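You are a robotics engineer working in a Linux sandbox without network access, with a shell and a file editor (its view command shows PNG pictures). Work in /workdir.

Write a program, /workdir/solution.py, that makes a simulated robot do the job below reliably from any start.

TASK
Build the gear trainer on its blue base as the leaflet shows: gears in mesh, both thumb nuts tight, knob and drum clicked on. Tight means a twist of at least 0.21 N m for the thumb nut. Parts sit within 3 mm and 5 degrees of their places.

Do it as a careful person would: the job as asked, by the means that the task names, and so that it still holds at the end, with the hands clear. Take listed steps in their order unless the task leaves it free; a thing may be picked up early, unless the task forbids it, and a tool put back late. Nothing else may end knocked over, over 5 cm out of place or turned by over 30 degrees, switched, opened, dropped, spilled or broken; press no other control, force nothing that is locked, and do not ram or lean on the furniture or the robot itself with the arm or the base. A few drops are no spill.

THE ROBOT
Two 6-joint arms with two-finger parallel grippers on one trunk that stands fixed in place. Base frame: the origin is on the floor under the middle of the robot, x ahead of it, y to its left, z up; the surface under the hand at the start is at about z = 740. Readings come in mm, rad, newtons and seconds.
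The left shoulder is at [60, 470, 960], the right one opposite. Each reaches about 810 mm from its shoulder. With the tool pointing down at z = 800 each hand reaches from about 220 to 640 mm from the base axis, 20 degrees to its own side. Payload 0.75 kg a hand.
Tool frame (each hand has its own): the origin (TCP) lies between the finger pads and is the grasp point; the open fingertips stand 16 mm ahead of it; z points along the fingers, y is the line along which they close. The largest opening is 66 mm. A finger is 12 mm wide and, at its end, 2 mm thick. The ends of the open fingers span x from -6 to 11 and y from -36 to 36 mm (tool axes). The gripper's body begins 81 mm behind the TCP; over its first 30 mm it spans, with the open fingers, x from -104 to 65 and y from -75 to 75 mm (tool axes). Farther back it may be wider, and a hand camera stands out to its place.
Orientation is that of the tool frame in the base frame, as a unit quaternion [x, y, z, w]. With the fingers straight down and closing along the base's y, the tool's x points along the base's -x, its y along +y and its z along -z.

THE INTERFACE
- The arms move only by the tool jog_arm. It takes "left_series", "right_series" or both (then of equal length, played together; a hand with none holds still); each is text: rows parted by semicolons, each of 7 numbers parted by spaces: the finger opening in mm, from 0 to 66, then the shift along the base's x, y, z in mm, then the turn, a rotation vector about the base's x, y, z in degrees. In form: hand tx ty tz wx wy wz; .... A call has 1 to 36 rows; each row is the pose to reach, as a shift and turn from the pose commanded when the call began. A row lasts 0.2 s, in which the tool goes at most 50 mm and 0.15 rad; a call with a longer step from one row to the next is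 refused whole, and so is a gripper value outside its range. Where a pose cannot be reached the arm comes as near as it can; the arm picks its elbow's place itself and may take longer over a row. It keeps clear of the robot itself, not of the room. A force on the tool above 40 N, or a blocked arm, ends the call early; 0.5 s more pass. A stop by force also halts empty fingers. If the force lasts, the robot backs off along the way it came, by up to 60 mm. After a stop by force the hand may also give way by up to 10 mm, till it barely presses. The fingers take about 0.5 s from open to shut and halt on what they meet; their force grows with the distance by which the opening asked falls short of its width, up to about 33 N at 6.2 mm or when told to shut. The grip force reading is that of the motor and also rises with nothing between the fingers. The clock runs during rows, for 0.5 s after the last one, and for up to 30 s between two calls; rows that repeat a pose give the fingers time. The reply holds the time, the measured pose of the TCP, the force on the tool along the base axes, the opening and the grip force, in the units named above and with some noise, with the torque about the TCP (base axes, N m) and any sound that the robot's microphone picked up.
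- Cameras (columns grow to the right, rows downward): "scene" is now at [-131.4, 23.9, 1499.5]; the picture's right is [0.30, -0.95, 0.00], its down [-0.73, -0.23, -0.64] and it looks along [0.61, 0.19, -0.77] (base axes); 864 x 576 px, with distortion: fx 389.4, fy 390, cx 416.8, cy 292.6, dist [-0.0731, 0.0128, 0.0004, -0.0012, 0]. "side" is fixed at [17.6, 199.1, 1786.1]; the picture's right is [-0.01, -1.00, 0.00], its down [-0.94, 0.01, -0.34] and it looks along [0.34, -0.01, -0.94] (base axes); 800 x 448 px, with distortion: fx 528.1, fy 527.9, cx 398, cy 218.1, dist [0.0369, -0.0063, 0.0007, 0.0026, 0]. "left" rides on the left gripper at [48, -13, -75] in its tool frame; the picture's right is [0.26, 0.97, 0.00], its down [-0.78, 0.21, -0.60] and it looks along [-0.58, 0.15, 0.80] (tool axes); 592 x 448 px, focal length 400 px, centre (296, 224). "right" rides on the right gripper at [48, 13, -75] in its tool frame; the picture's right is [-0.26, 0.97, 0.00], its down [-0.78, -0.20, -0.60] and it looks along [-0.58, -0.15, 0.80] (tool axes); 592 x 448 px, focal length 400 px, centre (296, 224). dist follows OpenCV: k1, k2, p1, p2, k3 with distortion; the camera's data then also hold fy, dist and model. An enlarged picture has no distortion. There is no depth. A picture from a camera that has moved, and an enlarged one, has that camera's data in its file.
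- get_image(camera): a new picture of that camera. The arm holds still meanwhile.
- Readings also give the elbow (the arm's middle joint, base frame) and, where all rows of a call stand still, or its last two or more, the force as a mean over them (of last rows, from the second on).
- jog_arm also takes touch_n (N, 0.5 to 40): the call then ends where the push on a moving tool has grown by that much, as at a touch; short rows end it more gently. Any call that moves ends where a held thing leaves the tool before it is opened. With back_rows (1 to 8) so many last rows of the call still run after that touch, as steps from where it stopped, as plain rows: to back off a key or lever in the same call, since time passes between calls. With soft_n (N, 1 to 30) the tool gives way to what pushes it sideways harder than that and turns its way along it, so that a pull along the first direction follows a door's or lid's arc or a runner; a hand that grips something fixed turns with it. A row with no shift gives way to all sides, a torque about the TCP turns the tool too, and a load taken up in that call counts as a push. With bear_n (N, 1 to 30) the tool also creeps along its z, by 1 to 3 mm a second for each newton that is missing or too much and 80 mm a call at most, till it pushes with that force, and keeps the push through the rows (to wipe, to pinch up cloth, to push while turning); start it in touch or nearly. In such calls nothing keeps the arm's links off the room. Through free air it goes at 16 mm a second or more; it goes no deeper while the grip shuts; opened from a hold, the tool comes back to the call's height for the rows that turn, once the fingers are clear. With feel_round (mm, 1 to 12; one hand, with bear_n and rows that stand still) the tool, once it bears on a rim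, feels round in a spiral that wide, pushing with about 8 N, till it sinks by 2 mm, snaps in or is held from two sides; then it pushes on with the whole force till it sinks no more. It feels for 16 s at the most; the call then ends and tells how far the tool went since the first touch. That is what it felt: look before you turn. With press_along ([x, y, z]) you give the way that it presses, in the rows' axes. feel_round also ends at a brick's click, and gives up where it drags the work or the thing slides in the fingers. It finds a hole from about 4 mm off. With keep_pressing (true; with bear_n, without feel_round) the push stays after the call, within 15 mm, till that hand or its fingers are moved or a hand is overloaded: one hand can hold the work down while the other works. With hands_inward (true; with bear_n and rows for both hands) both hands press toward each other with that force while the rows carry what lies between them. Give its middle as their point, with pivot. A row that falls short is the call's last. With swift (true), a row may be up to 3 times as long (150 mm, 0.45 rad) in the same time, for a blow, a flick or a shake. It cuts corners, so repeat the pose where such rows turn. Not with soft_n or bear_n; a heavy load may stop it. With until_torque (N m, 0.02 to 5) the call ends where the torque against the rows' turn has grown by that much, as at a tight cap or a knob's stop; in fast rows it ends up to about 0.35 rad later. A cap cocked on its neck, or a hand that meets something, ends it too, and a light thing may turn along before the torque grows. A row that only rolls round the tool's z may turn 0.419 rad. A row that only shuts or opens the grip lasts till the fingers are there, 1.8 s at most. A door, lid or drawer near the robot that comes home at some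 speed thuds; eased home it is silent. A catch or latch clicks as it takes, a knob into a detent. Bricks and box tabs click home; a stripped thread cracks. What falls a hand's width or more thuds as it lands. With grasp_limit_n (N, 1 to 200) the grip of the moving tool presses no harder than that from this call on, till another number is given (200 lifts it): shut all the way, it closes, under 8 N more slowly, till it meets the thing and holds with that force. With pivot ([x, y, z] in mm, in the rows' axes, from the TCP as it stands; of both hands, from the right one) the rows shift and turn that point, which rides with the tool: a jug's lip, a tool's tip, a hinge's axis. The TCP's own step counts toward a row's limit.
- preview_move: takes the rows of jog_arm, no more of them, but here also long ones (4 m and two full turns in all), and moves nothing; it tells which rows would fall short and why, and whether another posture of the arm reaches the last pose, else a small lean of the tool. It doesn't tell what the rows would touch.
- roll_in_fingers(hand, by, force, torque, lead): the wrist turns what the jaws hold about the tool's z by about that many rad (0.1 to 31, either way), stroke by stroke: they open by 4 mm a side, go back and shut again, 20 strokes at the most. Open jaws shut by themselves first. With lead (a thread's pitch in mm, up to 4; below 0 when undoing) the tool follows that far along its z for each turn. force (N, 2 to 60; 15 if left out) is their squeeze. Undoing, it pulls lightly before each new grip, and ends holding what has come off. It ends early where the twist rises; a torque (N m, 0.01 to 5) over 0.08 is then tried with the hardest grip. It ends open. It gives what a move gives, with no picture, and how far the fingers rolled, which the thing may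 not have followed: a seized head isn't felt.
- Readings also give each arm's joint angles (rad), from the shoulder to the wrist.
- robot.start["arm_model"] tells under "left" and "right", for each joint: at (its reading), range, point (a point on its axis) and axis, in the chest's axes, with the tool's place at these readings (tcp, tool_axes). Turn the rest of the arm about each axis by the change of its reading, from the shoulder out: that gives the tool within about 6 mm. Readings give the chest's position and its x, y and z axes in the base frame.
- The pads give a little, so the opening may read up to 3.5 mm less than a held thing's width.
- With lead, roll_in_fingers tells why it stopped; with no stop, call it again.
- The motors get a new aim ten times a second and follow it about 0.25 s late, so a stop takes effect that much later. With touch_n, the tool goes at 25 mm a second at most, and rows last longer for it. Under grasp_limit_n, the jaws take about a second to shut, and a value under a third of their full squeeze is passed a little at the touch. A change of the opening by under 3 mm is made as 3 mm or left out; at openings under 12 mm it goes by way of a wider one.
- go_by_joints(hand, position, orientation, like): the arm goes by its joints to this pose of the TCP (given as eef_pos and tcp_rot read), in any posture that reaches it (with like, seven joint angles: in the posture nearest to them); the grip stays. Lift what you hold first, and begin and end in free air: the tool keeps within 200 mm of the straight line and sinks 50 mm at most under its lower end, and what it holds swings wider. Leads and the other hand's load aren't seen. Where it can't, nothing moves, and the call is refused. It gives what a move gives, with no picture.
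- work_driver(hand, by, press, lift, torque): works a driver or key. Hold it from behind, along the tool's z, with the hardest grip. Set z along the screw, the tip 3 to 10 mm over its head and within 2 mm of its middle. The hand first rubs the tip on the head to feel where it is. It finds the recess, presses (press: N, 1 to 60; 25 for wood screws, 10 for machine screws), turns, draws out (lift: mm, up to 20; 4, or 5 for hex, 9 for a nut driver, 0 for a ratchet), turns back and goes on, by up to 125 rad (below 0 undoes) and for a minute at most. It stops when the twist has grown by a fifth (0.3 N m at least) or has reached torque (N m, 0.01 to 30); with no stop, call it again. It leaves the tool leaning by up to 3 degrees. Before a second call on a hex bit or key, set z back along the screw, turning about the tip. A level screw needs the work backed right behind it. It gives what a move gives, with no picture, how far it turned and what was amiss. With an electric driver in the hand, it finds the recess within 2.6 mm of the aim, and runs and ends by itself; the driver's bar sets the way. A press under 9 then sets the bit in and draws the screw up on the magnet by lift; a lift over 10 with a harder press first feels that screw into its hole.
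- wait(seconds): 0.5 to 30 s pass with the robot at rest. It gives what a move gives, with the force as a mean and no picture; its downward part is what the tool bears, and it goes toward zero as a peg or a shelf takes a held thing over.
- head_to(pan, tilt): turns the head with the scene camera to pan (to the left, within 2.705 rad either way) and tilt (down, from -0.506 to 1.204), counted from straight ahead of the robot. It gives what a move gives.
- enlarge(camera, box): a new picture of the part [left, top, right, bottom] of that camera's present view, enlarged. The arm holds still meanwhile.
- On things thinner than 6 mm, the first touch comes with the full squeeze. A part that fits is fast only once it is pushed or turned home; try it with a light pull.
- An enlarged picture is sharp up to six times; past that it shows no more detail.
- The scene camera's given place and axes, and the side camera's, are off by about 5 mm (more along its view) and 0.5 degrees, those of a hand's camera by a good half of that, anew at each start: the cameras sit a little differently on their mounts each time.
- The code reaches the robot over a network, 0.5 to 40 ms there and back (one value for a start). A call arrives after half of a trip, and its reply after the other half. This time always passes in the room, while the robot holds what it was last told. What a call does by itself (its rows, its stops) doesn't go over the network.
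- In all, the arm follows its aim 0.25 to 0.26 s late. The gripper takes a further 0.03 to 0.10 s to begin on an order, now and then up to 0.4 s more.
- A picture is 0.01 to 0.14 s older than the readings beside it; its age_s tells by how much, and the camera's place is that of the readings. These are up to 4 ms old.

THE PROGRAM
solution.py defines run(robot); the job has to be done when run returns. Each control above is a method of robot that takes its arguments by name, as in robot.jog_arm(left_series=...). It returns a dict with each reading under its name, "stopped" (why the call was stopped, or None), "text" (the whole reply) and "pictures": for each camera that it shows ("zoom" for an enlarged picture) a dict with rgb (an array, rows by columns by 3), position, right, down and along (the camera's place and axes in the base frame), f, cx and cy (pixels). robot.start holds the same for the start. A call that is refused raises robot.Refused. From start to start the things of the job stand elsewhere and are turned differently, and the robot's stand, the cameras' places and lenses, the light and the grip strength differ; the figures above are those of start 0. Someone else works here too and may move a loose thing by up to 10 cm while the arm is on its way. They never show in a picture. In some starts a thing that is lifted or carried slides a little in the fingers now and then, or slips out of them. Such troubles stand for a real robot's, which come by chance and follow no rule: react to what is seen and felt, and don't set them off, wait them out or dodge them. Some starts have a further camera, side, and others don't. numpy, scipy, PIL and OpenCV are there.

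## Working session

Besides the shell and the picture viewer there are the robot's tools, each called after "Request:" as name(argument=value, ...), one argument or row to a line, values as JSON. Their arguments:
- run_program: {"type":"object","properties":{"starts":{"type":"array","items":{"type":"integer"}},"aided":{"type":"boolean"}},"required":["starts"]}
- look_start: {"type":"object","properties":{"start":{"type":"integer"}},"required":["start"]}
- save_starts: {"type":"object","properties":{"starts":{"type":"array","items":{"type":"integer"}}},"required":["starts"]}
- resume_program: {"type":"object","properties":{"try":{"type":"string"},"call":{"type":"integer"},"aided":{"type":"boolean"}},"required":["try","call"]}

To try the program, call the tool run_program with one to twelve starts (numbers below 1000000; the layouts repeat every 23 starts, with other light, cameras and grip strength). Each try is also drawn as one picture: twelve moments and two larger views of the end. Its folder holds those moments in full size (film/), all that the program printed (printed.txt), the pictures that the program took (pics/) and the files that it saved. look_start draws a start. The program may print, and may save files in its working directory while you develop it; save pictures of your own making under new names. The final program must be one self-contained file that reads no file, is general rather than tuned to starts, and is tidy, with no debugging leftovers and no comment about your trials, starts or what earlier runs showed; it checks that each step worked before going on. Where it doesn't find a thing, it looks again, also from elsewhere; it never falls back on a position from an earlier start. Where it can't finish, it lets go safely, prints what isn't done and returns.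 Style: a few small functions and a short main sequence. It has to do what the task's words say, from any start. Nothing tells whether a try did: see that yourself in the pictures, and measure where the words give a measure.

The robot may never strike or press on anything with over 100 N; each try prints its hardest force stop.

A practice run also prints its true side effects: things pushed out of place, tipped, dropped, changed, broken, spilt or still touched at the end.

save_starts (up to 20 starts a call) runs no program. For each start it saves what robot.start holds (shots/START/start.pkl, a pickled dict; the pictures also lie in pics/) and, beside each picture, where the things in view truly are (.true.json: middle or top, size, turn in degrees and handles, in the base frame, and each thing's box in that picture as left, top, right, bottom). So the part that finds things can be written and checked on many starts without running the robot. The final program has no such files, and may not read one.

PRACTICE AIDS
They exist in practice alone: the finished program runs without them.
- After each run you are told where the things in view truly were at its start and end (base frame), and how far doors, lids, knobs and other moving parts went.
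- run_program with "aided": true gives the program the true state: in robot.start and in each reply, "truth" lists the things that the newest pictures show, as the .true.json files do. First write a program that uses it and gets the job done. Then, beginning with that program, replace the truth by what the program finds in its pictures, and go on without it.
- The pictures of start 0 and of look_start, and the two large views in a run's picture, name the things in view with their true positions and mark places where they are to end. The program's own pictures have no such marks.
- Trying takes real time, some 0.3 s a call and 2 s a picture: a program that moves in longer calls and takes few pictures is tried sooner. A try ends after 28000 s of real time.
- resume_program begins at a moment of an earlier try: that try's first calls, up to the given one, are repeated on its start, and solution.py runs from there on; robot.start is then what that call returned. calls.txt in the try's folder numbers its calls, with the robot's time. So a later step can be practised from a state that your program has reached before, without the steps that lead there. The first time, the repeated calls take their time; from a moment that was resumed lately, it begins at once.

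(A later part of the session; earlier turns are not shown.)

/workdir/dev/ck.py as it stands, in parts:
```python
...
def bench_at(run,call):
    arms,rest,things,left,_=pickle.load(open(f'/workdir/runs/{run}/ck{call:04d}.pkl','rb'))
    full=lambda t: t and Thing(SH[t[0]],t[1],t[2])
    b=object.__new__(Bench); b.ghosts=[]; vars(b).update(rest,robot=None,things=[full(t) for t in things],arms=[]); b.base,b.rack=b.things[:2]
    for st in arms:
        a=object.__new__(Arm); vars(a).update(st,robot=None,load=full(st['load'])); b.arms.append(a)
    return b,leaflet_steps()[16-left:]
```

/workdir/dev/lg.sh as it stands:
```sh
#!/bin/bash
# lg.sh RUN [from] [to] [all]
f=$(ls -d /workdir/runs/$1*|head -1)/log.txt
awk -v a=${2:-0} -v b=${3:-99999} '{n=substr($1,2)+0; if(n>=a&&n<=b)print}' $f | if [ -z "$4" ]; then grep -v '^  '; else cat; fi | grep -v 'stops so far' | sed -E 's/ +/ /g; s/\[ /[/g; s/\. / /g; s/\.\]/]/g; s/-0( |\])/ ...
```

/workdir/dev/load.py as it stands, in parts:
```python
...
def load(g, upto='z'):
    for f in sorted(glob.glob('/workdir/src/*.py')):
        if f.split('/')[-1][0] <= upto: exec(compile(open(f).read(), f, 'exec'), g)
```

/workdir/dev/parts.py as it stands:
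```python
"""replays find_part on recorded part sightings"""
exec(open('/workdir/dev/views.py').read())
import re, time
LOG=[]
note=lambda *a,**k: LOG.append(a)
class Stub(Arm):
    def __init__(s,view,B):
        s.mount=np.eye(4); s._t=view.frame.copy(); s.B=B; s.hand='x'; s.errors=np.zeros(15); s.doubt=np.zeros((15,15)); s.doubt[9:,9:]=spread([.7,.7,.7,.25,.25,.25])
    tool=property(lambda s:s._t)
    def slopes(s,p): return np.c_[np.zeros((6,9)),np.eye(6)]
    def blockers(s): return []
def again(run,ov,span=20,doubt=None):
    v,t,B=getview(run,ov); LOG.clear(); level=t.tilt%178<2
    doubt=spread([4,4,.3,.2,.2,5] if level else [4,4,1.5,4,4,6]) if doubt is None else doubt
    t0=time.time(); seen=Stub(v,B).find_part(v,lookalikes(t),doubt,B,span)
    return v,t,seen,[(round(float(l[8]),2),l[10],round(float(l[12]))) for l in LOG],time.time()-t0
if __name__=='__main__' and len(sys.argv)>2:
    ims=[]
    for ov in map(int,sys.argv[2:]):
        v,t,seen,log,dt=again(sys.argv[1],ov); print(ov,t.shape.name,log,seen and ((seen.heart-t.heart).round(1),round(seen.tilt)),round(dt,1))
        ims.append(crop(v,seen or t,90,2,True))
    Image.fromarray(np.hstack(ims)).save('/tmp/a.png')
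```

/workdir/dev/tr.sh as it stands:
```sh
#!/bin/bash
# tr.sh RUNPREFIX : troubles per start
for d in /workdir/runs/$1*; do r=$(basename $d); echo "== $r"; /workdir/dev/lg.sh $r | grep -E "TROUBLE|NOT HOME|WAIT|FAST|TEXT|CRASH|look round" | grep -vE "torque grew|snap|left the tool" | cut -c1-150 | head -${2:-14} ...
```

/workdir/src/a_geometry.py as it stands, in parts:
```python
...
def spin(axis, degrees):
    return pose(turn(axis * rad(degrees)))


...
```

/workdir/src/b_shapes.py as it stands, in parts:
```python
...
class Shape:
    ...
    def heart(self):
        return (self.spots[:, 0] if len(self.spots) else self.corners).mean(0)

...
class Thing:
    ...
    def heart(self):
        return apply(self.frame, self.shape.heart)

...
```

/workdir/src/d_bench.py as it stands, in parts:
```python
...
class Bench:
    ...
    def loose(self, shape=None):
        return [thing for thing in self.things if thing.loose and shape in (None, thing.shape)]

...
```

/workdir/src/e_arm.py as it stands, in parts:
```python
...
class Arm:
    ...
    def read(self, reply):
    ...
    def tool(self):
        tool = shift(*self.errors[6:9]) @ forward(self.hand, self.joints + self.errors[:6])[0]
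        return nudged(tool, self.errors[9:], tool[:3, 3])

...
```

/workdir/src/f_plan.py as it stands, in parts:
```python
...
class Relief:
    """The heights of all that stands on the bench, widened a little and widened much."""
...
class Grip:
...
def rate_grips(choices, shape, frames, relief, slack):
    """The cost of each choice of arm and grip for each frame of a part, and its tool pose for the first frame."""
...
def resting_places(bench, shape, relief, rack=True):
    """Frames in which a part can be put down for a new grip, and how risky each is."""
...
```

```bash
cd /workdir; bash dev/lg.sh 031_start121 20 90 | grep -vE "sink|turn " | head -50; echo; bash dev/lg.sh 031_start125 | grep -n -A22 "TROUBLE the bush slipped" | cut -c1-190; cat /tmp/show.py
```

```text
c22 t47 sight left base span 3.41 rough 0.33 score 0.82 n 494 tilt 0.23 off [-0.2 1 -0.1 0.2 0 0.1] [ov005 n22]
c22 t47 sight left base span 1.25 rough 0.34 score 0.83 n 494 tilt 0.05 off [0 0.1 0.1 0.1 0 0 ] [ov006 n22]
c22 t47 calibrated left [0.1 0.1 0 0.8 0.5 1.4] [10.6 -3.5 1.6 0 -0.3 -0.1] sd [0.6 0.6 0.7 0.2 0.9 0.6 3.9 3.6 5.9 0.4 0.4 0.4 0.1 0.1 0.1]
c28 t64 mount right 0.89 [-3 3.2 1.5]
c28 t64 sight right base span 80.97 rough 0.44 score 0.80 n 510 tilt 0.59 off [-2.7 7.5 -3.5 -0.5 0.3 -2.6] [ov007 n28]
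c28 t64 sight right base span 1.52 rough 0.59 score 0.80 n 510 tilt 0.03 off [0 0 0.1 0 0 0 ] [ov008 n28]
c30 t73 sight right base span 4.00 rough 0.31 score 0.80 n 530 tilt 0.14 off [-0.3 -0.2 -0.1 -0.1 0.1 -0.2] [ov009 n30]
c30 t73 sight right base span 1.35 rough 0.33 score 0.80 n 530 tilt 0.02 off [0 0 0 0 0 0] [ov010 n30]
c33 t82 sight right base span 3.49 rough 0.56 score 0.78 n 402 tilt 0.03 off [-0.5 -0.5 -0.3 0 0 -0.1] [ov011 n33]
c33 t82 sight right base span 1.17 rough 0.55 score 0.78 n 402 tilt 0.06 off [0 0 0 0 0 0] [ov012 n33]
c33 t82 calibrated right [-0.3 -0.4 0.1 1.4 -0.4 -3.7] [5.6 -12 -0.7 0.2 0.3 0.2] sd [0.5 0.6 0.6 0.3 0.7 0.6 4 3.1 5.4 0.4 0.4 0.4 0.1 0.1 0.1]
c33 t82 CHECKPOINT 0 cpu 24.60
c33 t82 LEG bush 0 [276.5 99.9 750.9] tilt 0.08 left 0.06 last lean -5.01 slack 18
c38 t104 sight left bush span 20 rough 0.76 score 0.51 n 90 tilt 0.09 off [0.5 0 -0.1 0 0 0 ] [ov013 n38]
c38 t104 sight left bush span 20 rough 0.58 score 0.36 n 144 tilt 179.91 off [2.6 -2.7 0.3 0 0 0 ] [ov014 n38]
c40 t107 sight left bush span 7.42 rough 0.70 score 0.63 n 93 tilt 0.09 off [-0.3 0.3 0.2 0 0 0 ] [ov015 n40]
c40 t107 sight left bush span 7.42 rough 0.38 score 0.22 n 138 tilt 179.92 off [2.1 -1.4 -0.7 0 0 0.4] [ov016 n40]
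c43 t111 gripped bush gap 24.30 force 33.30 in tool [5.3 0.2 26.4] planned [5 0 26.8]
c46 t117 sight left base span 3.61 rough 0.44 score 0.73 n 146 tilt 0.05 off [-0.4 0.2 0.2 0 0 0 ] [ov017 n46]
c46 t117 load left bush first 0.69 score 0.69 off (tool) [0.1 0 0 0 0 -0.1] [ov018 n46]
c48 t119 sight left base span 1.49 rough 0.47 score 0.72 n 140 tilt 0.04 off [0 -0.1 0 0 0 0 ] [ov019 n48]
c48 t119 load left bush first 0.71 score 0.71 off (tool) [0 0 0 0 0 -0.1] [ov020 n48]
c57 t130 sight left base span 2.12 rough 0.51 score 0.68 n 162 tilt 0.02 off [0 -0.1 0.2 0 0 0 ] [ov021 n57]
c57 t130 sight left bush span 12.77 rough 0.69 score 0.78 n 92 tilt 0.15 off [0.1 0.4 0.1 -0.1 0 0 ] [ov022 n57]
c57 t130 sight left bush span 12.77 rough 0.34 score 0.37 n 137 tilt 179.79 off [0.4 0.3 7.9 -0.1 0.2 0 ] [ov023 n57]
c57 t130 DONE bush 0.38 0.11 0.14
c57 t130 CHECKPOINT 1 cpu 32.70
c57 t130 LEG bush 48.00 [571.1 436.5 750.9] tilt 0.17 left 0.00 last lean -0.17 slack 18
c60 t142 sight left bush span 20 rough 0.76 score 0.52 n 88 tilt 0.17 off [1.5 0.3 -0.1 0 0 0 ] [ov024 n60]
c60 t142 sight left bush span 20 rough 0.60 score 0.35 n 137 tilt 179.81 off [4.1 0.8 0 0 0 0 ] [ov025 n60]
c62 t145 sight left bush span 7.29 rough 0.02 score 0.02 n 89 tilt 0.16 off [-0.3 0 0 0 0 0 ] [ov026 n62]
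c62 t145 sight left bush span 7.30 rough 0.02 score 0.03 n 134 tilt 179.83 off [0.5 -0.2 0 0 0 0 ] [ov027 n62]
c62 t145 sight left bush span 38.28 rough 0.06 score 0.10 n 57 tilt 3.50 off [0.2 -25.7 7.5 3.1 1.8 -0.4] [ov028 n62]
c62 t145 sight left bush span 38.28 rough 0.05 score 0.04 n 122 tilt 174.04 off [-6.9 28 14.9 -5.8 -1.2 -0.4] [ov029 n62]
c62 t145 TROUBLE the bush isn't where it was
c62 t145 CHECKPOINT 1 cpu 47.97
c65 t161 sight left base span 2.99 rough 0.46 score 0.81 n 341 tilt 0.11 off [0.2 -0.3 0.1 -0.1 0 0 ] [ov030 n65]
c65 t161 sight left bush span 12.77 rough 0.09 score 0.13 n 91 tilt 0.10 off [0.1 -0.1 1.1 0.1 0.1 0 ] [ov031 n65]
c65 t161 sight left bush span 12.77 rough 0.14 score 0.37 n 63 tilt 179.97 off [-0.3 0.2 -5.9 0 0 0 ] [ov032 n65]
c65 t161 sight left bush span 37.76 rough 0.74 score 0.55 n 97 tilt 7.05 off [-3.9 -43 10.7 6.8 1.9 -0.7] [ov033 n65]
c65 t161 sight left bush span 37.76 rough 0.63 score 0.30 n 146 tilt 172.83 off [-4.1 -38.7 19.4 5.7 4.3 -0.9] [ov034 n65]
c65 t161 NOT HOME bush 43.13 10.70 7.05
c65 t161 LEG bush 48.00 [266 -37.3 750.9] tilt 0.08 left 0.00 last lean -0.08 slack 18
c67 t174 sight left bush span 20 rough 0.78 score 0.41 n 85 tilt 0.08 off [0.4 -0.5 0 0 0 0 ] [ov035 n67]
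c67 t174 sight left bush span 20 rough 0.65 score 0.45 n 136 tilt 179.91 off [1.3 -1.8 0.1 0 0 0 ] [ov036 n67]
c67 t174 sight left bush span 37.93 rough 0.78 score 0.59 n 88 tilt 0.29 off [1 -1.4 -6.7 0.2 -0.2 -0.1] [ov037 n67]
c67 t174 sight left bush span 37.93 rough 0.66 score 0.45 n 127 tilt 178.20 off [1.2 -1.6 1.2 -0.5 -1.6 0 ] [ov038 n67]
c69 t183 sight left bush span 5 rough 0.70 score 0.59 n 89 tilt 0.08 off [-0.6 0.3 -0.1 0 0 0 ] [ov039 n69]
c69 t183 sight left bush span 5 rough 0.41 score 0.24 n 135 tilt 179.92 off [1.6 -1 0.2 0 0 0.1] [ov040 n69]
c72 t188 gripped bush gap 24.70 force 33.20 in tool [3.7 -0.3 25.8] planned [3.4 0 26.5]

265:c353 t752 TROUBLE the bush slipped out of the fingers
266-c353 t752 CHECKPOINT 11 cpu 164.66
267-c355 t757 sight right base span 2.72 rough 0.38 score 0.86 n 283 tilt 0.03 off [0 0.1 0.1 0 0 0 ] [ov153 n355]
268-c355 t757 sight right bush span 12.78 rough 0.09 score 0.20 n 71 tilt 0.12 off [0.1 0.1 1.4 -0.1 0.1 0 ] [ov154 n355]
269-c355 t757 sight right bush span 12.78 rough 0.12 score 0.43 n 38 tilt 179.81 off [-0.3 -0.2 -7 0.1 -0.2 0 ] [ov155 n355]
270-c355 t757 sight right bush span 37.76 rough 0.15 score 0.21 n 68 tilt 0.76 off [3 -1.8 -1.4 0 -0.8 0.1] [ov156 n355]
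271-c355 t757 sight right bush span 37.76 rough 0.51 score 0.39 n 59 tilt 179.34 off [-2.6 -0.9 -1.7 -0.6 -0.3 0 ] [ov157 n355]
272-c362 t767 LEG bush -48.00 [341.1 121 750.9] tilt 0.08 right 2.76 last lean 30.06 slack 18
273-c365 t779 sight right bush span 20 rough 0.72 score 0.57 n 88 tilt 0.07 off [-1.6 -0.1 -0.1 0 0 0 ] [ov158 n365]
274-c365 t779 sight right bush span 20 rough 0.63 score 0.41 n 139 tilt 179.91 off [-1.7 2.6 0.1 0 0 0 ] [ov159 n365]
275-c367 t783 sight right bush span 5 rough 0.77 score 0.66 n 71 tilt 0.08 off [0.2 -0.1 0 0 0 0 ] [ov160 n367]
276-c367 t783 sight right bush span 5 rough 0.48 score 0.36 n 107 tilt 179.92 off [-0.8 0.4 0.1 0 0 0 ] [ov161 n367]
277-c370 t787 gripped bush gap 24.70 force 33.40 in tool [-5.3 0 25.8] planned [-5.7 0 25.7]
278-c370 t787 turn 1.33 clash 0.00
279-c373 t794 sight right base span 2.66 rough 0.24 score 0.89 n 125 tilt 0.02 off [0.2 0 0.2 0 0 0 ] [ov162 n373]
280-c373 t794 load right bush first 0.65 score 0.65 off (tool) [0 0 0 0 0 0] [ov163 n373]
281-c375 t796 sight right base span 1.83 rough 0.23 score 0.88 n 125 tilt 0.05 off [0.4 -0.1 0.1 0 -0.1 0 ] [ov164 n375]
282-c375 t796 load right bush first 0.59 score 0.59 off (tool) [0 0 0 0 0 0.3] [ov165 n375]
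283-c380 t803 sink aim 28.50 at [-0.1 0.2 28.7 0.1 0 0.1] F [2.3 -0.1 3.5]
284-c381 t804 sink aim 17.50 at [-0.1 0.1 17 0 0 -0.1] F [1.5 -0.2 4.4]
285-c382 t806 sink aim 6.50 at [0 0.3 6.3 0.1 0 -0.2] F [1.8 0.3 3.2]
286-c383 t808 sink aim -3 at [0.3 0.4 0.2 0.2 0.1 -0.3] F [1.5 -0.6 10.2]
287-c387 t812 sight right base span 2.32 rough 0.79 score 0.87 n 119 tilt 0.01 off [0 -0.1 0.2 0 0 0 ] [ov166 n387]
import sys; L=[a.split(':') for a in sys.argv[1:]]; sys.argv=sys.argv[:1]
exec(open('/workdir/dev/parts.py').read())
a,b=[],[]
for run,ov in L:
    v,t,seen,log,dt=again(run,int(ov)); a.append(crop(v,t,60,2,False)); b.append(crop(v,seen or t,60,2,True)); print(run,ov,log)
Image.fromarray(np.vstack([np.hstack(a),np.hstack(b)])).save('/tmp/a.png')
```

```bash
cd /workdir; bash dev/lg.sh 031_start125 280 356 | grep -vE "sink|turn |base span" | cut -c1-170; bash dev/tr.sh 031_start124; bash dev/lg.sh 031_start124 | grep -B8 -A8 "arm was stopped" | cut -c1-200
```

```text
c286 t576 sight right bridge span 2.41 rough 0.58 score 0.56 n 143 tilt 0.01 off [0.2 0.4 -0.1 0 0 0 ] [ov111 n286]
c286 t576 sight right bush span 12.81 rough 0.67 score 0.71 n 75 tilt 0.34 off [0.4 0.2 0.7 -0.2 0.3 0 ] [ov112 n286]
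c286 t576 sight right bush span 12.81 rough 0.49 score 0.38 n 138 tilt 179.62 off [0.7 0.3 8.8 -0.1 0.3 0 ] [ov113 n286]
c286 t576 DONE bush 0.39 0.73 0.33
c286 t576 CHECKPOINT 10 cpu 118.58
c286 t576 LEG bush 48.00 [428.3 155 750.9] tilt 0.11 left 10.00 [287.8 -17.5 740 ] lean -0.11 slack 18
c291 t603 sight left bush span 20 rough 0.76 score 0.69 n 85 tilt 0.02 off [-5.4 0 -0.3 -0.1 0.1 0 ] [ov114 n291]
c291 t603 sight left bush span 20 rough 0.59 score 0.36 n 133 tilt 179.94 off [-2.3 -1.4 -0.1 0 0 0 ] [ov115 n291]
c293 t607 sight left bush span 5.82 rough 0.00 score 0.03 n 92 tilt 0.11 off [0 -0.1 0 0 0 0 ] [ov116 n293]
c293 t607 sight left bush span 5.84 rough 0.00 score 0.02 n 135 tilt 179.89 off [0 0 0 0 0 0] [ov117 n293]
c293 t607 sight left bush span 38.02 rough 0.07 score 0.12 n 87 tilt 1.94 off [4.4 -18.6 20 1.9 0.3 0 ] [ov118 n293]
c293 t607 sight left bush span 38.03 rough 0.07 score 0.12 n 126 tilt 173.55 off [2.9 -18.8 26.1 6.1 -1.9 0.3] [ov119 n293]
c293 t607 TROUBLE the bush isn't where it was
c293 t607 CHECKPOINT 10 cpu 141.22
c298 t631 sight right bush span 12.82 rough 0.10 score 0.18 n 71 tilt 0.08 off [0.1 0.1 1.8 -0.1 0 0 ] [ov121 n298]
c298 t631 sight right bush span 12.82 rough 0.11 score 0.44 n 38 tilt 179.80 off [-0.3 -0.3 -6.7 0.1 -0.2 0 ] [ov122 n298]
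c298 t631 sight right bush span 37.77 rough 0.62 score 0.72 n 65 tilt 1.05 off [0.5 -47.5 1.1 1.1 0 0 ] [ov123 n298]
c298 t631 sight right bush span 37.77 rough 0.53 score 0.55 n 45 tilt 178.77 off [-2.4 -1.4 -1.1 -0.8 -0.9 0 ] [ov124 n298]
c298 t631 NOT HOME bush 47.48 1.07 1.04
c298 t631 LEG bush 48.00 [438.5 -241.8 813.9] tilt 1.04 right 0.01 last lean -1.04 slack 18
c300 t645 sight right bush span 20 rough 0.69 score 0.63 n 46 tilt 1.04 off [-0.1 -0.1 0 0 0 0 ] [ov125 n300]
c300 t645 sight right bush span 20 rough 0.49 score 0.32 n 56 tilt 178.95 off [2.8 1 0 0 0 0 ] [ov126 n300]
c302 t648 sight right bush span 5 rough 0.68 score 0.55 n 63 tilt 1.04 off [-0.1 0.3 -0.1 0 0 0.1] [ov127 n302]
c302 t648 sight right bush span 5 rough 0.45 score 0.16 n 49 tilt 178.95 off [0.6 0.3 0.1 0 0 0 ] [ov128 n302]
c305 t652 gripped bush gap 24.30 force 33.10 in tool [3.8 0.3 25.7] planned [3.4 0 26.5]
c307 t656 sight right bridge span 2.31 rough 0.75 score 0.68 n 118 tilt 0.03 off [-0.5 0 -0.2 0 0 0 ] [ov130 n307]
c307 t656 load right bush first 0.70 score 0.70 off (tool) [0 0 0 0 0 0] [ov131 n307]
c309 t658 sight right bridge span 2.19 rough 0.75 score 0.69 n 108 tilt 0.04 off [-0.6 -0.1 -0.1 0 0 0 ] [ov133 n309]
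c309 t658 load right bush first 0.69 score 0.69 off (tool) [0 0 0 0 0 0] [ov134 n309]
c319 t671 sight right bridge span 2.39 rough 0.51 score 0.50 n 103 tilt 0.01 off [0.3 -0.1 0.2 0 0 0 ] [ov136 n319]
c319 t671 sight right bush span 12.81 rough 0.60 score 0.69 n 66 tilt 0.27 off [0.2 0.3 -0.2 -0.2 0.2 0 ] [ov137 n319]
c319 t671 sight right bush span 12.81 rough 0.41 score 0.44 n 110 tilt 179.72 off [0.3 0.4 8.2 -0.3 0.1 0 ] [ov138 n319]
c319 t671 DONE bush 0.27 -0.20 0.26
c319 t671 CHECKPOINT 11 cpu 154.55
c319 t671 LEG bush -48.00 [227.4 164.8 750.9] tilt 0.06 left 10.47 [287.8 -17.5 740 ] lean 0.06 slack 18
c325 t698 sight left bush span 20 rough 0.78 score 0.54 n 88 tilt 0.04 off [-4 -3.1 -0.1 0 0.1 0 ] [ov139 n325]
c325 t698 sight left bush span 20 rough 0.56 score 0.38 n 139 tilt 179.91 off [-6.9 -3.9 0.4 -0.1 0.1 0 ] [ov140 n325]
c327 t701 sight left bush span 6.75 rough 0.71 score 0.69 n 89 tilt 0.07 off [0.7 -0.6 -0.7 0 0 0 ] [ov141 n327]
c327 t701 sight left bush span 6.77 rough 0.36 score 0.29 n 136 tilt 179.89 off [-2.4 -1.1 0.6 0 0.1 0 ] [ov142 n327]
c330 t706 gripped bush gap 24.70 force 33.30 in tool [2.7 0.8 26.7] planned [3.4 0 26.5]
c333 t712 sight left bridge span 4.42 rough -1.00 score 0.00 n 0 tilt 0.00 off [0 0 0 0 0 0] [ov144 n333]
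c333 t712 load left bush first 0.72 score 0.72 off (tool) [0 0 0 0 0 0] [ov145 n333]
c335 t714 sight left bridge span 4.38 rough -1.00 score 0.00 n 0 tilt 0.00 off [0 0 0 0 0 0] [ov147 n335]
c335 t714 load left bush first 0.67 score 0.67 off (tool) [0 0 0 0 0 0] [ov148 n335]
c340 t721 LEG bush -48.00 [287.8 -17.5 750.9] tilt 0.00 right 0.00 last lean -0.00 slack 18
c346 t741 sight right bush span 20 rough 0.77 score 0.52 n 88 tilt 0.00 off [2 0.5 0 0 0 0 ] [ov149 n346]
c346 t741 sight right bush span 20 rough 0.61 score 0.43 n 138 tilt 179.98 off [3.6 2.7 0 0 0 0 ] [ov150 n346]
c348 t745 sight right bush span 5 rough 0.70 score 0.66 n 93 tilt 0.01 off [-0.6 0.3 0.1 0 0 0 ] [ov151 n348]
c348 t745 sight right bush span 5 rough 0.39 score 0.25 n 139 tilt 179.98 off [0.9 1.7 0.2 0 0 0 ] [ov152 n348]
c352 t750 gripped bush gap 24.70 force 32.80 in tool [3.7 0.3 27.1] planned [3.4 0 26.5]
c353 t752 TEXT stopped in row 6 (right hand): the held thing left the tool
c353 t752 TROUBLE the bush slipped out of the fingers
c353 t752 CHECKPOINT 11 cpu 164.66
c355 t757 sight right bush span 12.78 rough 0.09 score 0.20 n 71 tilt 0.12 off [0.1 0.1 1.4 -0.1 0.1 0 ] [ov154 n355]
c355 t757 sight right bush span 12.78 rough 0.12 score 0.43 n 38 tilt 179.81 off [-0.3 -0.2 -7 0.1 -0.2 0 ] [ov155 n355]
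c355 t757 sight right bush span 37.76 rough 0.15 score 0.21 n 68 tilt 0.76 off [3 -1.8 -1.4 0 -0.8 0.1] [ov156 n355]
c355 t757 sight right bush span 37.76 rough 0.51 score 0.39 n 59 tilt 179.34 off [-2.6 -0.9 -1.7 -0.6 -0.3 0 ] [ov157 n355]
== 031_start124
c93 t217 TROUBLE the bush isn't where it was
c403 t830 TEXT left hand out of reach: row 19 (row 19: the arm is stretched; short by 3.0 mm and 0.0 rad)
c403 t830 TROUBLE the left arm was stopped on its way
c532 t1154 FAST True [0 0 0 0 0 0 19 32 29 24 27 29] counted 0.00 seen [0 0.1 0.2]
c660 t1474 FAST False [0 0 0 0 0 0 0 0] counted 0.00 seen [0.1 0 0.9]
c660 t1474 TROUBLE the thumb nut isn't fast
c672 t1493 FAST True [44] counted 0.00 seen [0.1 0.2 -0.5]
c394 t805 sink aim -3 at [1 2.2 5.4 0.7 0 -0.2] F [-15.9 -16.2 8.3]
c396 t811 sink aim -3 at [0.9 0.9 0.8 0.3 0.1 0.1] F [9 10.8 -6.7]
c400 t815 sight right base span 2.68 rough 0.65 score 0.66 n 148 tilt 0.06 off [0.4 0.1 0 0 -0.1 0 ] [ov157 n400]
c400 t815 sight right thumb nut span 12.85 rough 0.46 score 0.70 n 84 tilt 0.35 off [0.1 0.4 -0.5 -0.3 0 0 ] [ov158 n400]
c400 t815 sight right thumb nut span 12.85 rough 0.32 score 0.20 n 128 tilt 179.80 off [0.4 -0.5 -6.2 -0.2 -0.1 0.1] [ov159 n400]
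c400 t815 DONE thumb nut 0.39 -0.51 0.33
c400 t815 over thumb nut left 0 0.93
c403 t830 TEXT left hand out of reach: row 19 (row 19: the arm is stretched; short by 3.0 mm and 0.0 rad)
c403 t830 TROUBLE the left arm was stopped on its way
c403 t830 CHECKPOINT 12 cpu 130.77
c403 t830 over thumb nut left 0 0.93
c405 t835 sight left base span 2.64 rough 0.30 score 0.83 n 174 tilt 0.08 off [-0.6 -0.1 0.2 0 0.1 -0.1] [ov160 n405]
c405 t835 sight left thumb nut span 12.80 rough 0.53 score 0.51 n 89 tilt 0.12 off [0.2 0.3 3.3 -0.1 0.1 0 ] [ov161 n405]
c405 t835 sight left thumb nut span 12.80 rough 0.22 score 0.29 n 142 tilt 179.48 off [0.9 0.3 7.5 0 0.5 0 ] [ov162 n405]
c411 t852 stroke 0 to -24.29 height 7.50 felt 5.80 T [-14 29 7] gap 26.80 free True
c412 t858 stroke 0 to 105.42 height 7.05 felt 5.37 T [-28 -11 8] gap 26.80 free True
c413 t862 stroke 0 to 155.33 height 6.60 felt 5.15 T [9 22 2] gap 26.80 free True
```

```bash
cd /workdir; bash dev/lg.sh 031_start115 250 540 | grep -vE "sink|base span|load " | cut -c1-170 | head -60
```

```text
c263 t493 sight right pillar span 12.77 rough 0.60 score 0.66 n 103 tilt 0.63 off [0.4 0.1 0.3 0 -0.6 -0.1] [ov101 n263]
c263 t493 DONE pillar 0.38 0.26 0.63
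c263 t493 CHECKPOINT 8 cpu 95.73
c263 t493 LEG bridge 0 [570 158.9 750 ] tilt 0.18 left 1.86 last lean 20.04 slack 18
c268 t512 sight left bridge span 20 rough 0.84 score 0.67 n 204 tilt 0.18 off [1.1 -1.1 -0.1 0 0 0.3] [ov102 n268]
c270 t516 sight left bridge span 5 rough 0.84 score 0.61 n 197 tilt 0.15 off [-0.5 0.1 0.2 0.1 0 -0.2] [ov103 n270]
c273 t520 gripped bridge gap 35.40 force 32.90 in tool [-0.1 -1.1 18.7] planned [-0.2 0 18.8]
c273 t520 turn 0.86 clash 0.00
c285 t546 turn 0.73 clash 0.00
c301 t578 turn 0.80 clash 0.00
c315 t603 turn 0.80 clash 0.00
c329 t629 turn 0.87 clash 0.00
c346 t666 TROUBLE the bridge doesn't go in
c346 t666 CHECKPOINT 8 cpu 102.24
c346 t666 turn 0.86 clash 0.00
c356 t683 LEG bridge 0 [423.1 339.4 750 ] tilt 0.00 left 0.13 last lean 0.00 slack 18
c358 t688 sight left bridge span 20 rough 0.74 score 0.82 n 202 tilt 0.08 off [-0.3 -1.2 0 0 -0.1 0.1] [ov128 n358]
c360 t692 sight left bridge span 5 rough 0.75 score 0.74 n 211 tilt 0.16 off [0.3 0.2 0.2 0 -0.1 0.1] [ov129 n360]
c364 t697 gripped bridge gap 35.40 force 32.90 in tool [3.5 -0.5 19 ] planned [3.4 0 18.2]
c364 t697 turn 0.33 clash 0.00
c378 t727 turn 0.08 clash 0.00
c397 t767 turn 0.08 clash 0.00
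c412 t797 turn 0.08 clash 0.00
c428 t833 turn 0.08 clash 0.00
c441 t858 TROUBLE the bridge doesn't go in
c441 t858 CHECKPOINT 8 cpu 109.83
c441 t858 turn 0.12 clash 0.00
c457 t882 TEXT left hand out of reach: row 1 (row 1: the arm can't take that pose from this posture; short by 0.0 mm and 0.052 rad)
c458 t884 LEG bridge 0 [333.4 24.4 750 ] tilt 0.00 left 0.12 last lean 0.00 slack 18
c460 t889 sight left bridge span 20 rough 0.54 score 0.45 n 218 tilt 0.01 off [4.3 -4.9 0.1 0 0 -0.7] [ov154 n460]
c460 t889 sight left bridge span 37.83 rough 0.60 score 0.75 n 211 tilt 4.68 off [2.8 -2.7 8.7 4.1 2.2 -0.5] [ov155 n460]
c462 t895 sight left bridge span 5.67 rough 0.70 score 0.69 n 217 tilt 5.06 off [-0.4 -0.1 0.5 0.7 -0.6 -0.1] [ov156 n462]
c466 t900 gripped bridge gap 35.40 force 32.90 in tool [3.5 0.3 17.3] planned [3.4 0 18.2]
c466 t900 turn 0.20 clash 0.00
c480 t929 turn 0.08 clash 0.00
c492 t953 turn 0.08 clash 0.00
c507 t984 turn 0.08 clash 0.00
c520 t1009 turn 0.09 clash 0.00
c533 t1034 TROUBLE the bridge doesn't go in
c533 t1034 CHECKPOINT 8 cpu 119.65
c533 t1034 turn inf clash 6.05
c533 t1034 TROUBLE the bridge can't be put down in this grip
c533 t1034 CHECKPOINT 8 cpu 119.92
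c533 t1034 turn inf clash 6.05
c533 t1034 TROUBLE the bridge can't be put down in this grip
c533 t1034 CHECKPOINT 8 cpu 120.21
c533 t1034 turn inf clash 6.05
c533 t1034 TROUBLE the bridge can't be put down in this grip
c533 t1034 CHECKPOINT 8 cpu 120.49
c533 t1034 turn inf clash 6.05
c533 t1034 TROUBLE the bridge can't be put down in this grip
c533 t1034 CHECKPOINT 8 cpu 120.75
c533 t1034 turn inf clash 6.05
c533 t1034 TROUBLE the bridge can't be put down in this grip
c533 t1034 CHECKPOINT 8 cpu 120.98
c533 t1034 turn inf clash 6.05
c533 t1034 TROUBLE the bridge can't be put down in this grip
c533 t1034 CHECKPOINT 8 cpu 121.27
c533 t1034 turn inf clash 6.05
c533 t1034 TROUBLE the bridge can't be put down in this grip
```

```bash
cd /workdir; bash dev/lg.sh 031_start115 517 534 all | cut -c1-220 | head -40; cat dev/ck.py; ls runs/031_start115/ck*
```

```text
 c517 t1000 move left [0 0 0] miss [-0.7 -0.4 7.2 0 0 -0.1] q [-1.3 12.3 4.2 -0.5 -16.4 0.3] hd [-1 1 1 1 -1 1] F [-6.2 4.3 13.4] gap 35.40 
c517 t1000 sink aim 8.80 at [-0.7 -0.4 16 0 0 -0.1] F [-6.2 4.3 13.4]
 c518 t1005 move left [0 0 0] miss [-0.9 -0.5 5.1 0 0.1 -0.1] q [-1.8 8.1 4.3 -0.3 -14.3 -0.2] hd [-1 -1 1 1 -1 1] F [1.1 -1.9 0.7] gap 35.40 
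 c519 t1006 move left [0 0 0] miss [-0.7 -0.3 7.1 0 0 -0.1] q [-1.1 12.3 3.7 -0.5 -16 0.4] hd [-1 1 1 1 -1 1] F [-3.9 2.5 13.7] gap 35.40 
c519 t1006 sink aim 8.80 at [-0.7 -0.3 15.9 0 0 -0.1] F [-3.9 2.5 13.7]
 c520 t1009 move left free miss [-1.8 1.1 -3 0.2 0.5 0.1] q [0.5 -2.5 -6.2 -3 0.5 -0.3] hd [1 -1 -1 1 1 1] F [0.7 -0.7 -9.1] gap 35.40 
c520 t1009 turn 0.09 clash 0.00
 c521 t1011 move left free miss [0 0.5 -0.4 0.1 -0.1 0.1] q [-0.1 0.6 -2.5 2.7 2.2 -3.2] hd [1 1 -1 -1 -1 1] F [-8 6.8 -2.4] gap 35.40 
c522 t1011 sight left base span 2.26 rough 0.72 score 0.78 n 95 tilt 0.03 off [-0.1 0.2 0 0 0 0 ] [ov173 n522]
c522 t1011 load left bridge first 0.69 score 0.69 off (tool) [0 0 -0.1 0 -0.3 0 ] [ov174 n522]
 c523 t1013 move left free miss [0.6 0.1 2.2 -0.2 0 0.1] q [2.1 2.9 2.9 -3.1 -4.1 1.2] hd [1 1 1 -1 -1 1] F [0.4 -0.1 2.3] gap 35.40 
c524 t1013 sight left base span 1.68 rough 0.74 score 0.81 n 81 tilt 0.01 off [-0.1 -0.1 0.1 0 0 0 ] [ov175 n524]
c524 t1013 load left bridge first 0.70 score 0.70 off (tool) [0 0 0 0 0 0] [ov176 n524]
 c525 t1014 move left free miss [0.7 0.7 0.9 -0.1 -0.1 0 ] q [2.4 2.4 -1.2 -1 1 3.3] hd [1 1 1 -1 -1 1] F [1.4 -1.3 2.9] gap 35.40 
 c526 t1015 move left free miss [-0.3 -0.5 0.5 -0.2 0 0.1] q [0 1.8 -1.4 -3.1 1.6 -1 ] hd [1 1 1 -1 -1 1] F [1.8 -1.2 2.8] gap 35.40 
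 c527 t1017 move left [0 0 0] miss [1.3 -0.2 1.8 0 -0.3 0 ] q [0 1.9 3.1 3.6 -0.5 -1.6] hd [1 1 1 -1 -1 1] F [-4.1 3.4 2.7] gap 35.40 
c527 t1017 sink aim 19.80 at [1.4 -0.2 21.6 0 -0.3 0 ] F [-4.1 3.4 2.7]
 c528 t1019 move left [0 0 0] miss [2.9 -1 6.8 0 -0.5 -0.1] q [0.2 6 14.4 6 -13.8 -0.5] hd [1 1 1 1 -1 -1] F [2.1 -1.8 11.9] gap 35.40 
c528 t1019 sink aim 8.80 at [3.1 -1 15.6 0 -0.5 -0.1] F [2.1 -1.8 11.9]
 c529 t1024 move left [0 0 0] miss [0.1 0.3 4.9 0.1 -0.2 -0.1] q [-0.8 9.6 0.8 4 -7.9 -0.2] hd [-1 1 -1 1 -1 1] F [-2.6 3.2 11.9] gap 35.40 
 c530 t1025 move left [0 0 0] miss [3.1 -0.7 6.6 -0.2 -0.5 -0.1] q [1.8 6.9 12 3.4 -10.4 2.4] hd [1 1 1 1 -1 1] F [4.5 -2.5 13 ] gap 35.40 
c530 t1025 sink aim 8.80 at [3.3 -0.7 15.4 -0.2 -0.5 -0.1] F [4.5 -2.5 13 ]
 c531 t1030 move left [0 0 0] miss [2.9 -0.6 5.3 -0.2 -0.5 -0.1] q [1.7 5.5 9.8 3.3 -6.8 2.3] hd [-1 -1 1 1 -1 1] F [11.1 -8.5 0.5] gap 35.40 
 c532 t1031 move left [0 0 0] miss [3 -0.6 6.7 -0.3 -0.6 -0.1] q [2 9.9 6.7 2.9 -4.2 2.7] hd [1 1 1 1 -1 1] F [-3.4 3.1 9.9] gap 35.40 
c532 t1031 sink aim 8.80 at [3.2 -0.7 15.5 -0.3 -0.6 -0.1] F [-3.4 3.1 9.9]
 c533 t1034 move left free miss [-1.2 0.4 -2.8 0.4 0.2 -0.1] q [-2.3 -4.9 -1.4 3.8 -1.2 -2 ] hd [-1 -1 -1 1 1 1] F [1.4 -0.8 -8.7] gap 35.40 
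c533 t1034 TROUBLE the bridge doesn't go in
c533 t1034 CHECKPOINT 8 cpu 119.65
c533 t1034 turn inf clash 6.05
c533 t1034 TROUBLE the bridge can't be put down in this grip
c533 t1034 CHECKPOINT 8 cpu 119.92
c533 t1034 turn inf clash 6.05
c533 t1034 TROUBLE the bridge can't be put down in this grip
c533 t1034 CHECKPOINT 8 cpu 120.21
c533 t1034 turn inf clash 6.05
c533 t1034 TROUBLE the bridge can't be put down in this grip
c533 t1034 CHECKPOINT 8 cpu 120.49
c533 t1034 turn inf clash 6.05
c533 t1034 TROUBLE the bridge can't be put down in this grip
c533 t1034 CHECKPOINT 8 cpu 120.75
exec(open('/workdir/dev/views.py').read())
import time
note=lambda *a,**k: None
def bench_at(run,call):
    arms,rest,things,left,_=pickle.load(open(f'/workdir/runs/{run}/ck{call:04d}.pkl','rb'))
    full=lambda t: t and Thing(SH[t[0]],t[1],t[2])
    b=object.__new__(Bench); b.ghosts=[]; vars(b).update(rest,robot=None,things=[full(t) for t in things],arms=[]); b.base,b.rack=b.things[:2]
    for st in arms:
        a=object.__new__(Arm); vars(a).update(st,robot=None,load=full(st['load'])); b.arms.append(a)
    return b,leaflet_steps()[16-left:]
runs/031_start115/ck0033.pkl
runs/031_start115/ck0058.pkl
runs/031_start115/ck0079.pkl
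runs/031_start115/ck0088.pkl
runs/031_start115/ck0117.pkl
runs/031_start115/ck0137.pkl
runs/031_start115/ck0146.pkl
runs/031_start115/ck0181.pkl
runs/031_start115/ck0200.pkl
runs/031_start115/ck0230.pkl
runs/031_start115/ck0263.pkl
runs/031_start115/ck0346.pkl
runs/031_start115/ck0441.pkl
runs/031_start115/ck0533.pkl
```

```bash
cd /workdir; cat > /tmp/t.py <<'E'
exec(open('/workdir/dev/ck.py').read())
for call in (346,441,533):
    bench,todo=bench_at('031_start115',call)
    arm=bench.arms[0]
    shape, relief = arm.load.shape, Relief(bench.things)
    frames, risks = resting_places(bench, shape, relief, rack=False)
    across = arm.load.frame[1]
    grip = Grip(spin(Z, -np.degrees(np.arctan2(across[1], across[0]))) @ inv(arm.load.frame), 35, 0, False)
    costs = rate_grips([(arm, grip)], shape, frames, relief, 12)[0][:, 0] + risks
    print(len(frames), np.isfinite(costs).sum(), costs.min(), arm.load.frame.round(2), arm.tool.round(2))
    print([(t.shape.name,t.heart.round()) for t in bench.loose()])
    print(frames[:,:2,3].round())
E
python /tmp/t.py
```

```text
107 29 0.4981123495453918 [[-0.   -0.91  0.41 -0.73]
 [-1.    0.01  0.   -0.07]
 [-0.01 -0.41 -0.91 18.38]
 [ 0.    0.    0.    1.  ]] [[  0.    -1.    -0.   438.34]
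 [ -0.91   0.    -0.4  166.08]
 [  0.4    0.    -0.91 863.91]
 [  0.     0.     0.     1.  ]]
[('bush', array([348., 584., 751.])), ('bush', array([706., 483., 751.])), ('bush', array([247., 363., 751.])), ('knob', array([ 292., -185.,  748.])), ('drum', array([ 422., -128.,  749.])), ('thumb nut', array([567., -24., 747.])), ('thumb nut', array([277.,  -9., 747.]))]
[[ 244. -201.]
 [ 243.  159.]
 [ 243.  204.]
 [ 288.  159.]
 [ 288.  204.]
 [ 288.  249.]
 [ 288.  294.]
 [ 288.  339.]
 [ 288.  384.]
 [ 288.  429.]
 [ 333. -111.]
 [ 333.  -66.]
 [ 333.  -21.]
 [ 333.   24.]
 [ 333.   69.]
 [ 333.  114.]
 [ 333.  159.]
 [ 333.  204.]
 [ 333.  249.]
 [ 333.  294.]
 [ 333.  339.]
 [ 333.  384.]
 [ 379. -201.]
 [ 379. -156.]
 [ 469. -201.]
 [ 469. -156.]
 [ 514. -200.]
 [ 514. -155.]
 [ 513. -110.]
 [ 513.  -65.]
 [ 513.  -20.]
 [ 513.   25.]
 [ 513.   70.]
 [ 513.  115.]
 [ 513.  160.]
 [ 513.  205.]
 [ 559. -200.]
 [ 558.  160.]
 [ 558.  205.]
 [ 333.   24.]
 [ 333.   69.]
 [ 333.  429.]
 [ 379. -201.]
 [ 379. -156.]
 [ 468. -111.]
 [ 514. -200.]
 [ 514. -155.]
 [ 513. -110.]
 [ 559. -200.]
 [ 559. -155.]
 [ 558. -110.]
 [ 558.  205.]
 [ 379. -156.]
 [ 378.  -21.]
 [ 424. -201.]
 [ 423.  -21.]
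 [ 469. -246.]
 [ 469. -201.]
 [ 468. -111.]
 [ 468.  -66.]
 [ 514. -245.]
 [ 513. -110.]
 [ 513.  -65.]
 [ 559. -245.]
 [ 559. -155.]
 [ 558. -110.]
 [ 379. -246.]
 [ 378.  -66.]
 [ 424. -246.]
 [ 423.  339.]
 [ 469. -246.]
 [ 469. -201.]
 [ 468.  -66.]
 [ 468.  339.]
 [ 514. -245.]
 [ 514. -200.]
 [ 513.  -65.]
 [ 559. -245.]
 [ 559. -200.]
 [ 558.  -65.]
 [ 379. -246.]
 [ 379. -201.]
 [ 378.  -66.]
 [ 424. -246.]
 [ 424. -201.]
 [ 469. -246.]
 [ 469. -201.]
 [ 469. -156.]
 [ 468.  -21.]
 [ 514. -245.]
 [ 514. -200.]
 [ 514. -155.]
 [ 559. -245.]
 [ 559. -200.]
 [ 559. -155.]
 [ 558. -110.]
 [ 334. -201.]
 [ 333.  249.]
 [ 333.  429.]
 [ 469. -201.]
 [ 514. -200.]
 [ 513.   25.]
 [ 559. -200.]
 [ 559. -155.]
 [ 558. -110.]
 [ 558.   70.]
 [ 558.  115.]]
107 27 0.0007496714342441521 [[ 0.   -1.   -0.01  3.48]
 [-1.   -0.    0.    0.01]
 [-0.    0.01 -1.   19.04]
 [ 0.    0.    0.    1.  ]] [[  0.     1.     0.   436.81]
 [  1.    -0.    -0.01 156.59]
 [ -0.01   0.    -1.   865.69]
 [  0.     0.     0.     1.  ]]
[('bush', array([348., 584., 751.])), ('bush', array([706., 483., 751.])), ('bush', array([247., 363., 751.])), ('knob', array([ 292., -185.,  748.])), ('drum', array([ 422., -128.,  749.])), ('thumb nut', array([567., -24., 747.])), ('thumb nut', array([277.,  -9., 747.]))]
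[[ 244. -201.]
 [ 243.  159.]
 [ 243.  204.]
 [ 288.  159.]
 [ 288.  204.]
 [ 288.  249.]
 [ 288.  294.]
 [ 288.  339.]
 [ 288.  384.]
 [ 288.  429.]
 [ 333. -111.]
 [ 333.  -66.]
 [ 333.  -21.]
 [ 333.   24.]
 [ 333.   69.]
 [ 333.  114.]
 [ 333.  159.]
 [ 333.  204.]
 [ 333.  249.]
 [ 333.  294.]
 [ 333.  339.]
 [ 333.  384.]
 [ 379. -201.]
 [ 379. -156.]
 [ 469. -201.]
 [ 469. -156.]
 [ 514. -200.]
 [ 514. -155.]
 [ 513. -110.]
 [ 513.  -65.]
 [ 513.  -20.]
 [ 513.   25.]
 [ 513.   70.]
 [ 513.  115.]
 [ 513.  160.]
 [ 513.  205.]
 [ 559. -200.]
 [ 558.  160.]
 [ 558.  205.]
 [ 333.   24.]
 [ 333.   69.]
 [ 333.  429.]
 [ 379. -201.]
 [ 379. -156.]
 [ 468. -111.]
 [ 514. -200.]
 [ 514. -155.]
 [ 513. -110.]
 [ 559. -200.]
 [ 559. -155.]
 [ 558. -110.]
 [ 558.  205.]
 [ 379. -156.]
 [ 378.  -21.]
 [ 424. -201.]
 [ 423.  -21.]
 [ 469. -246.]
 [ 469. -201.]
 [ 468. -111.]
 [ 468.  -66.]
 [ 514. -245.]
 [ 513. -110.]
 [ 513.  -65.]
 [ 559. -245.]
 [ 559. -155.]
 [ 558. -110.]
 [ 379. -246.]
 [ 378.  -66.]
 [ 424. -246.]
 [ 423.  339.]
 [ 469. -246.]
 [ 469. -201.]
 [ 468.  -66.]
 [ 468.  339.]
 [ 514. -245.]
 [ 514. -200.]
 [ 513.  -65.]
 [ 559. -245.]
 [ 559. -200.]
 [ 558.  -65.]
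 [ 379. -246.]
 [ 379. -201.]
 [ 378.  -66.]
 [ 424. -246.]
 [ 424. -201.]
 [ 469. -246.]
 [ 469. -201.]
 [ 469. -156.]
 [ 468.  -21.]
 [ 514. -245.]
 [ 514. -200.]
 [ 514. -155.]
 [ 559. -245.]
 [ 559. -200.]
 [ 559. -155.]
 [ 558. -110.]
 [ 334. -201.]
 [ 333.  249.]
 [ 333.  429.]
 [ 469. -201.]
 [ 514. -200.]
 [ 513.   25.]
 [ 559. -200.]
 [ 559. -155.]
 [ 558. -110.]
 [ 558.   70.]
 [ 558.  115.]]
107 0 inf [[ 0.   -1.   -0.03  3.69]
 [-1.   -0.    0.01  0.01]
 [-0.01  0.03 -1.   16.22]
 [ 0.    0.    0.    1.  ]] [[  0.     1.     0.   436.9 ]
 [  1.    -0.    -0.02 156.64]
 [ -0.02   0.    -1.   862.81]
 [  0.     0.     0.     1.  ]]
[('bush', array([348., 584., 751.])), ('bush', array([706., 483., 751.])), ('bush', array([247., 363., 751.])), ('knob', array([ 292., -185.,  748.])), ('drum', array([ 422., -128.,  749.])), ('thumb nut', array([567., -24., 747.])), ('thumb nut', array([277.,  -9., 747.]))]
[[ 244. -201.]
 [ 243.  159.]
 [ 243.  204.]
 [ 288.  159.]
 [ 288.  204.]
 [ 288.  249.]
 [ 288.  294.]
 [ 288.  339.]
 [ 288.  384.]
 [ 288.  429.]
 [ 333. -111.]
 [ 333.  -66.]
 [ 333.  -21.]
 [ 333.   24.]
 [ 333.   69.]
 [ 333.  114.]
 [ 333.  159.]
 [ 333.  204.]
 [ 333.  249.]
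 [ 333.  294.]
 [ 333.  339.]
 [ 333.  384.]
 [ 379. -201.]
 [ 379. -156.]
 [ 469. -201.]
 [ 469. -156.]
 [ 514. -200.]
 [ 514. -155.]
 [ 513. -110.]
 [ 513.  -65.]
 [ 513.  -20.]
 [ 513.   25.]
 [ 513.   70.]
 [ 513.  115.]
 [ 513.  160.]
 [ 513.  205.]
 [ 559. -200.]
 [ 558.  160.]
 [ 558.  205.]
 [ 333.   24.]
 [ 333.   69.]
 [ 333.  429.]
 [ 379. -201.]
 [ 379. -156.]
 [ 468. -111.]
 [ 514. -200.]
 [ 514. -155.]
 [ 513. -110.]
 [ 559. -200.]
 [ 559. -155.]
 [ 558. -110.]
 [ 558.  205.]
 [ 379. -156.]
 [ 378.  -21.]
 [ 424. -201.]
 [ 423.  -21.]
 [ 469. -246.]
 [ 469. -201.]
 [ 468. -111.]
 [ 468.  -66.]
 [ 514. -245.]
 [ 513. -110.]
 [ 513.  -65.]
 [ 559. -245.]
 [ 559. -155.]
 [ 558. -110.]
 [ 379. -246.]
 [ 378.  -66.]
 [ 424. -246.]
 [ 423.  339.]
 [ 469. -246.]
 [ 469. -201.]
 [ 468.  -66.]
 [ 468.  339.]
 [ 514. -245.]
 [ 514. -200.]
 [ 513.  -65.]
 [ 559. -245.]
 [ 559. -200.]
 [ 558.  -65.]
 [ 379. -246.]
 [ 379. -201.]
 [ 378.  -66.]
 [ 424. -246.]
 [ 424. -201.]
 [ 469. -246.]
 [ 469. -201.]
 [ 469. -156.]
 [ 468.  -21.]
 [ 514. -245.]
 [ 514. -200.]
 [ 514. -155.]
 [ 559. -245.]
 [ 559. -200.]
 [ 559. -155.]
 [ 558. -110.]
 [ 334. -201.]
 [ 333.  249.]
 [ 333.  429.]
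 [ 469. -201.]
 [ 514. -200.]
 [ 513.   25.]
 [ 559. -200.]
 [ 559. -155.]
 [ 558. -110.]
 [ 558.   70.]
 [ 558.  115.]]
```

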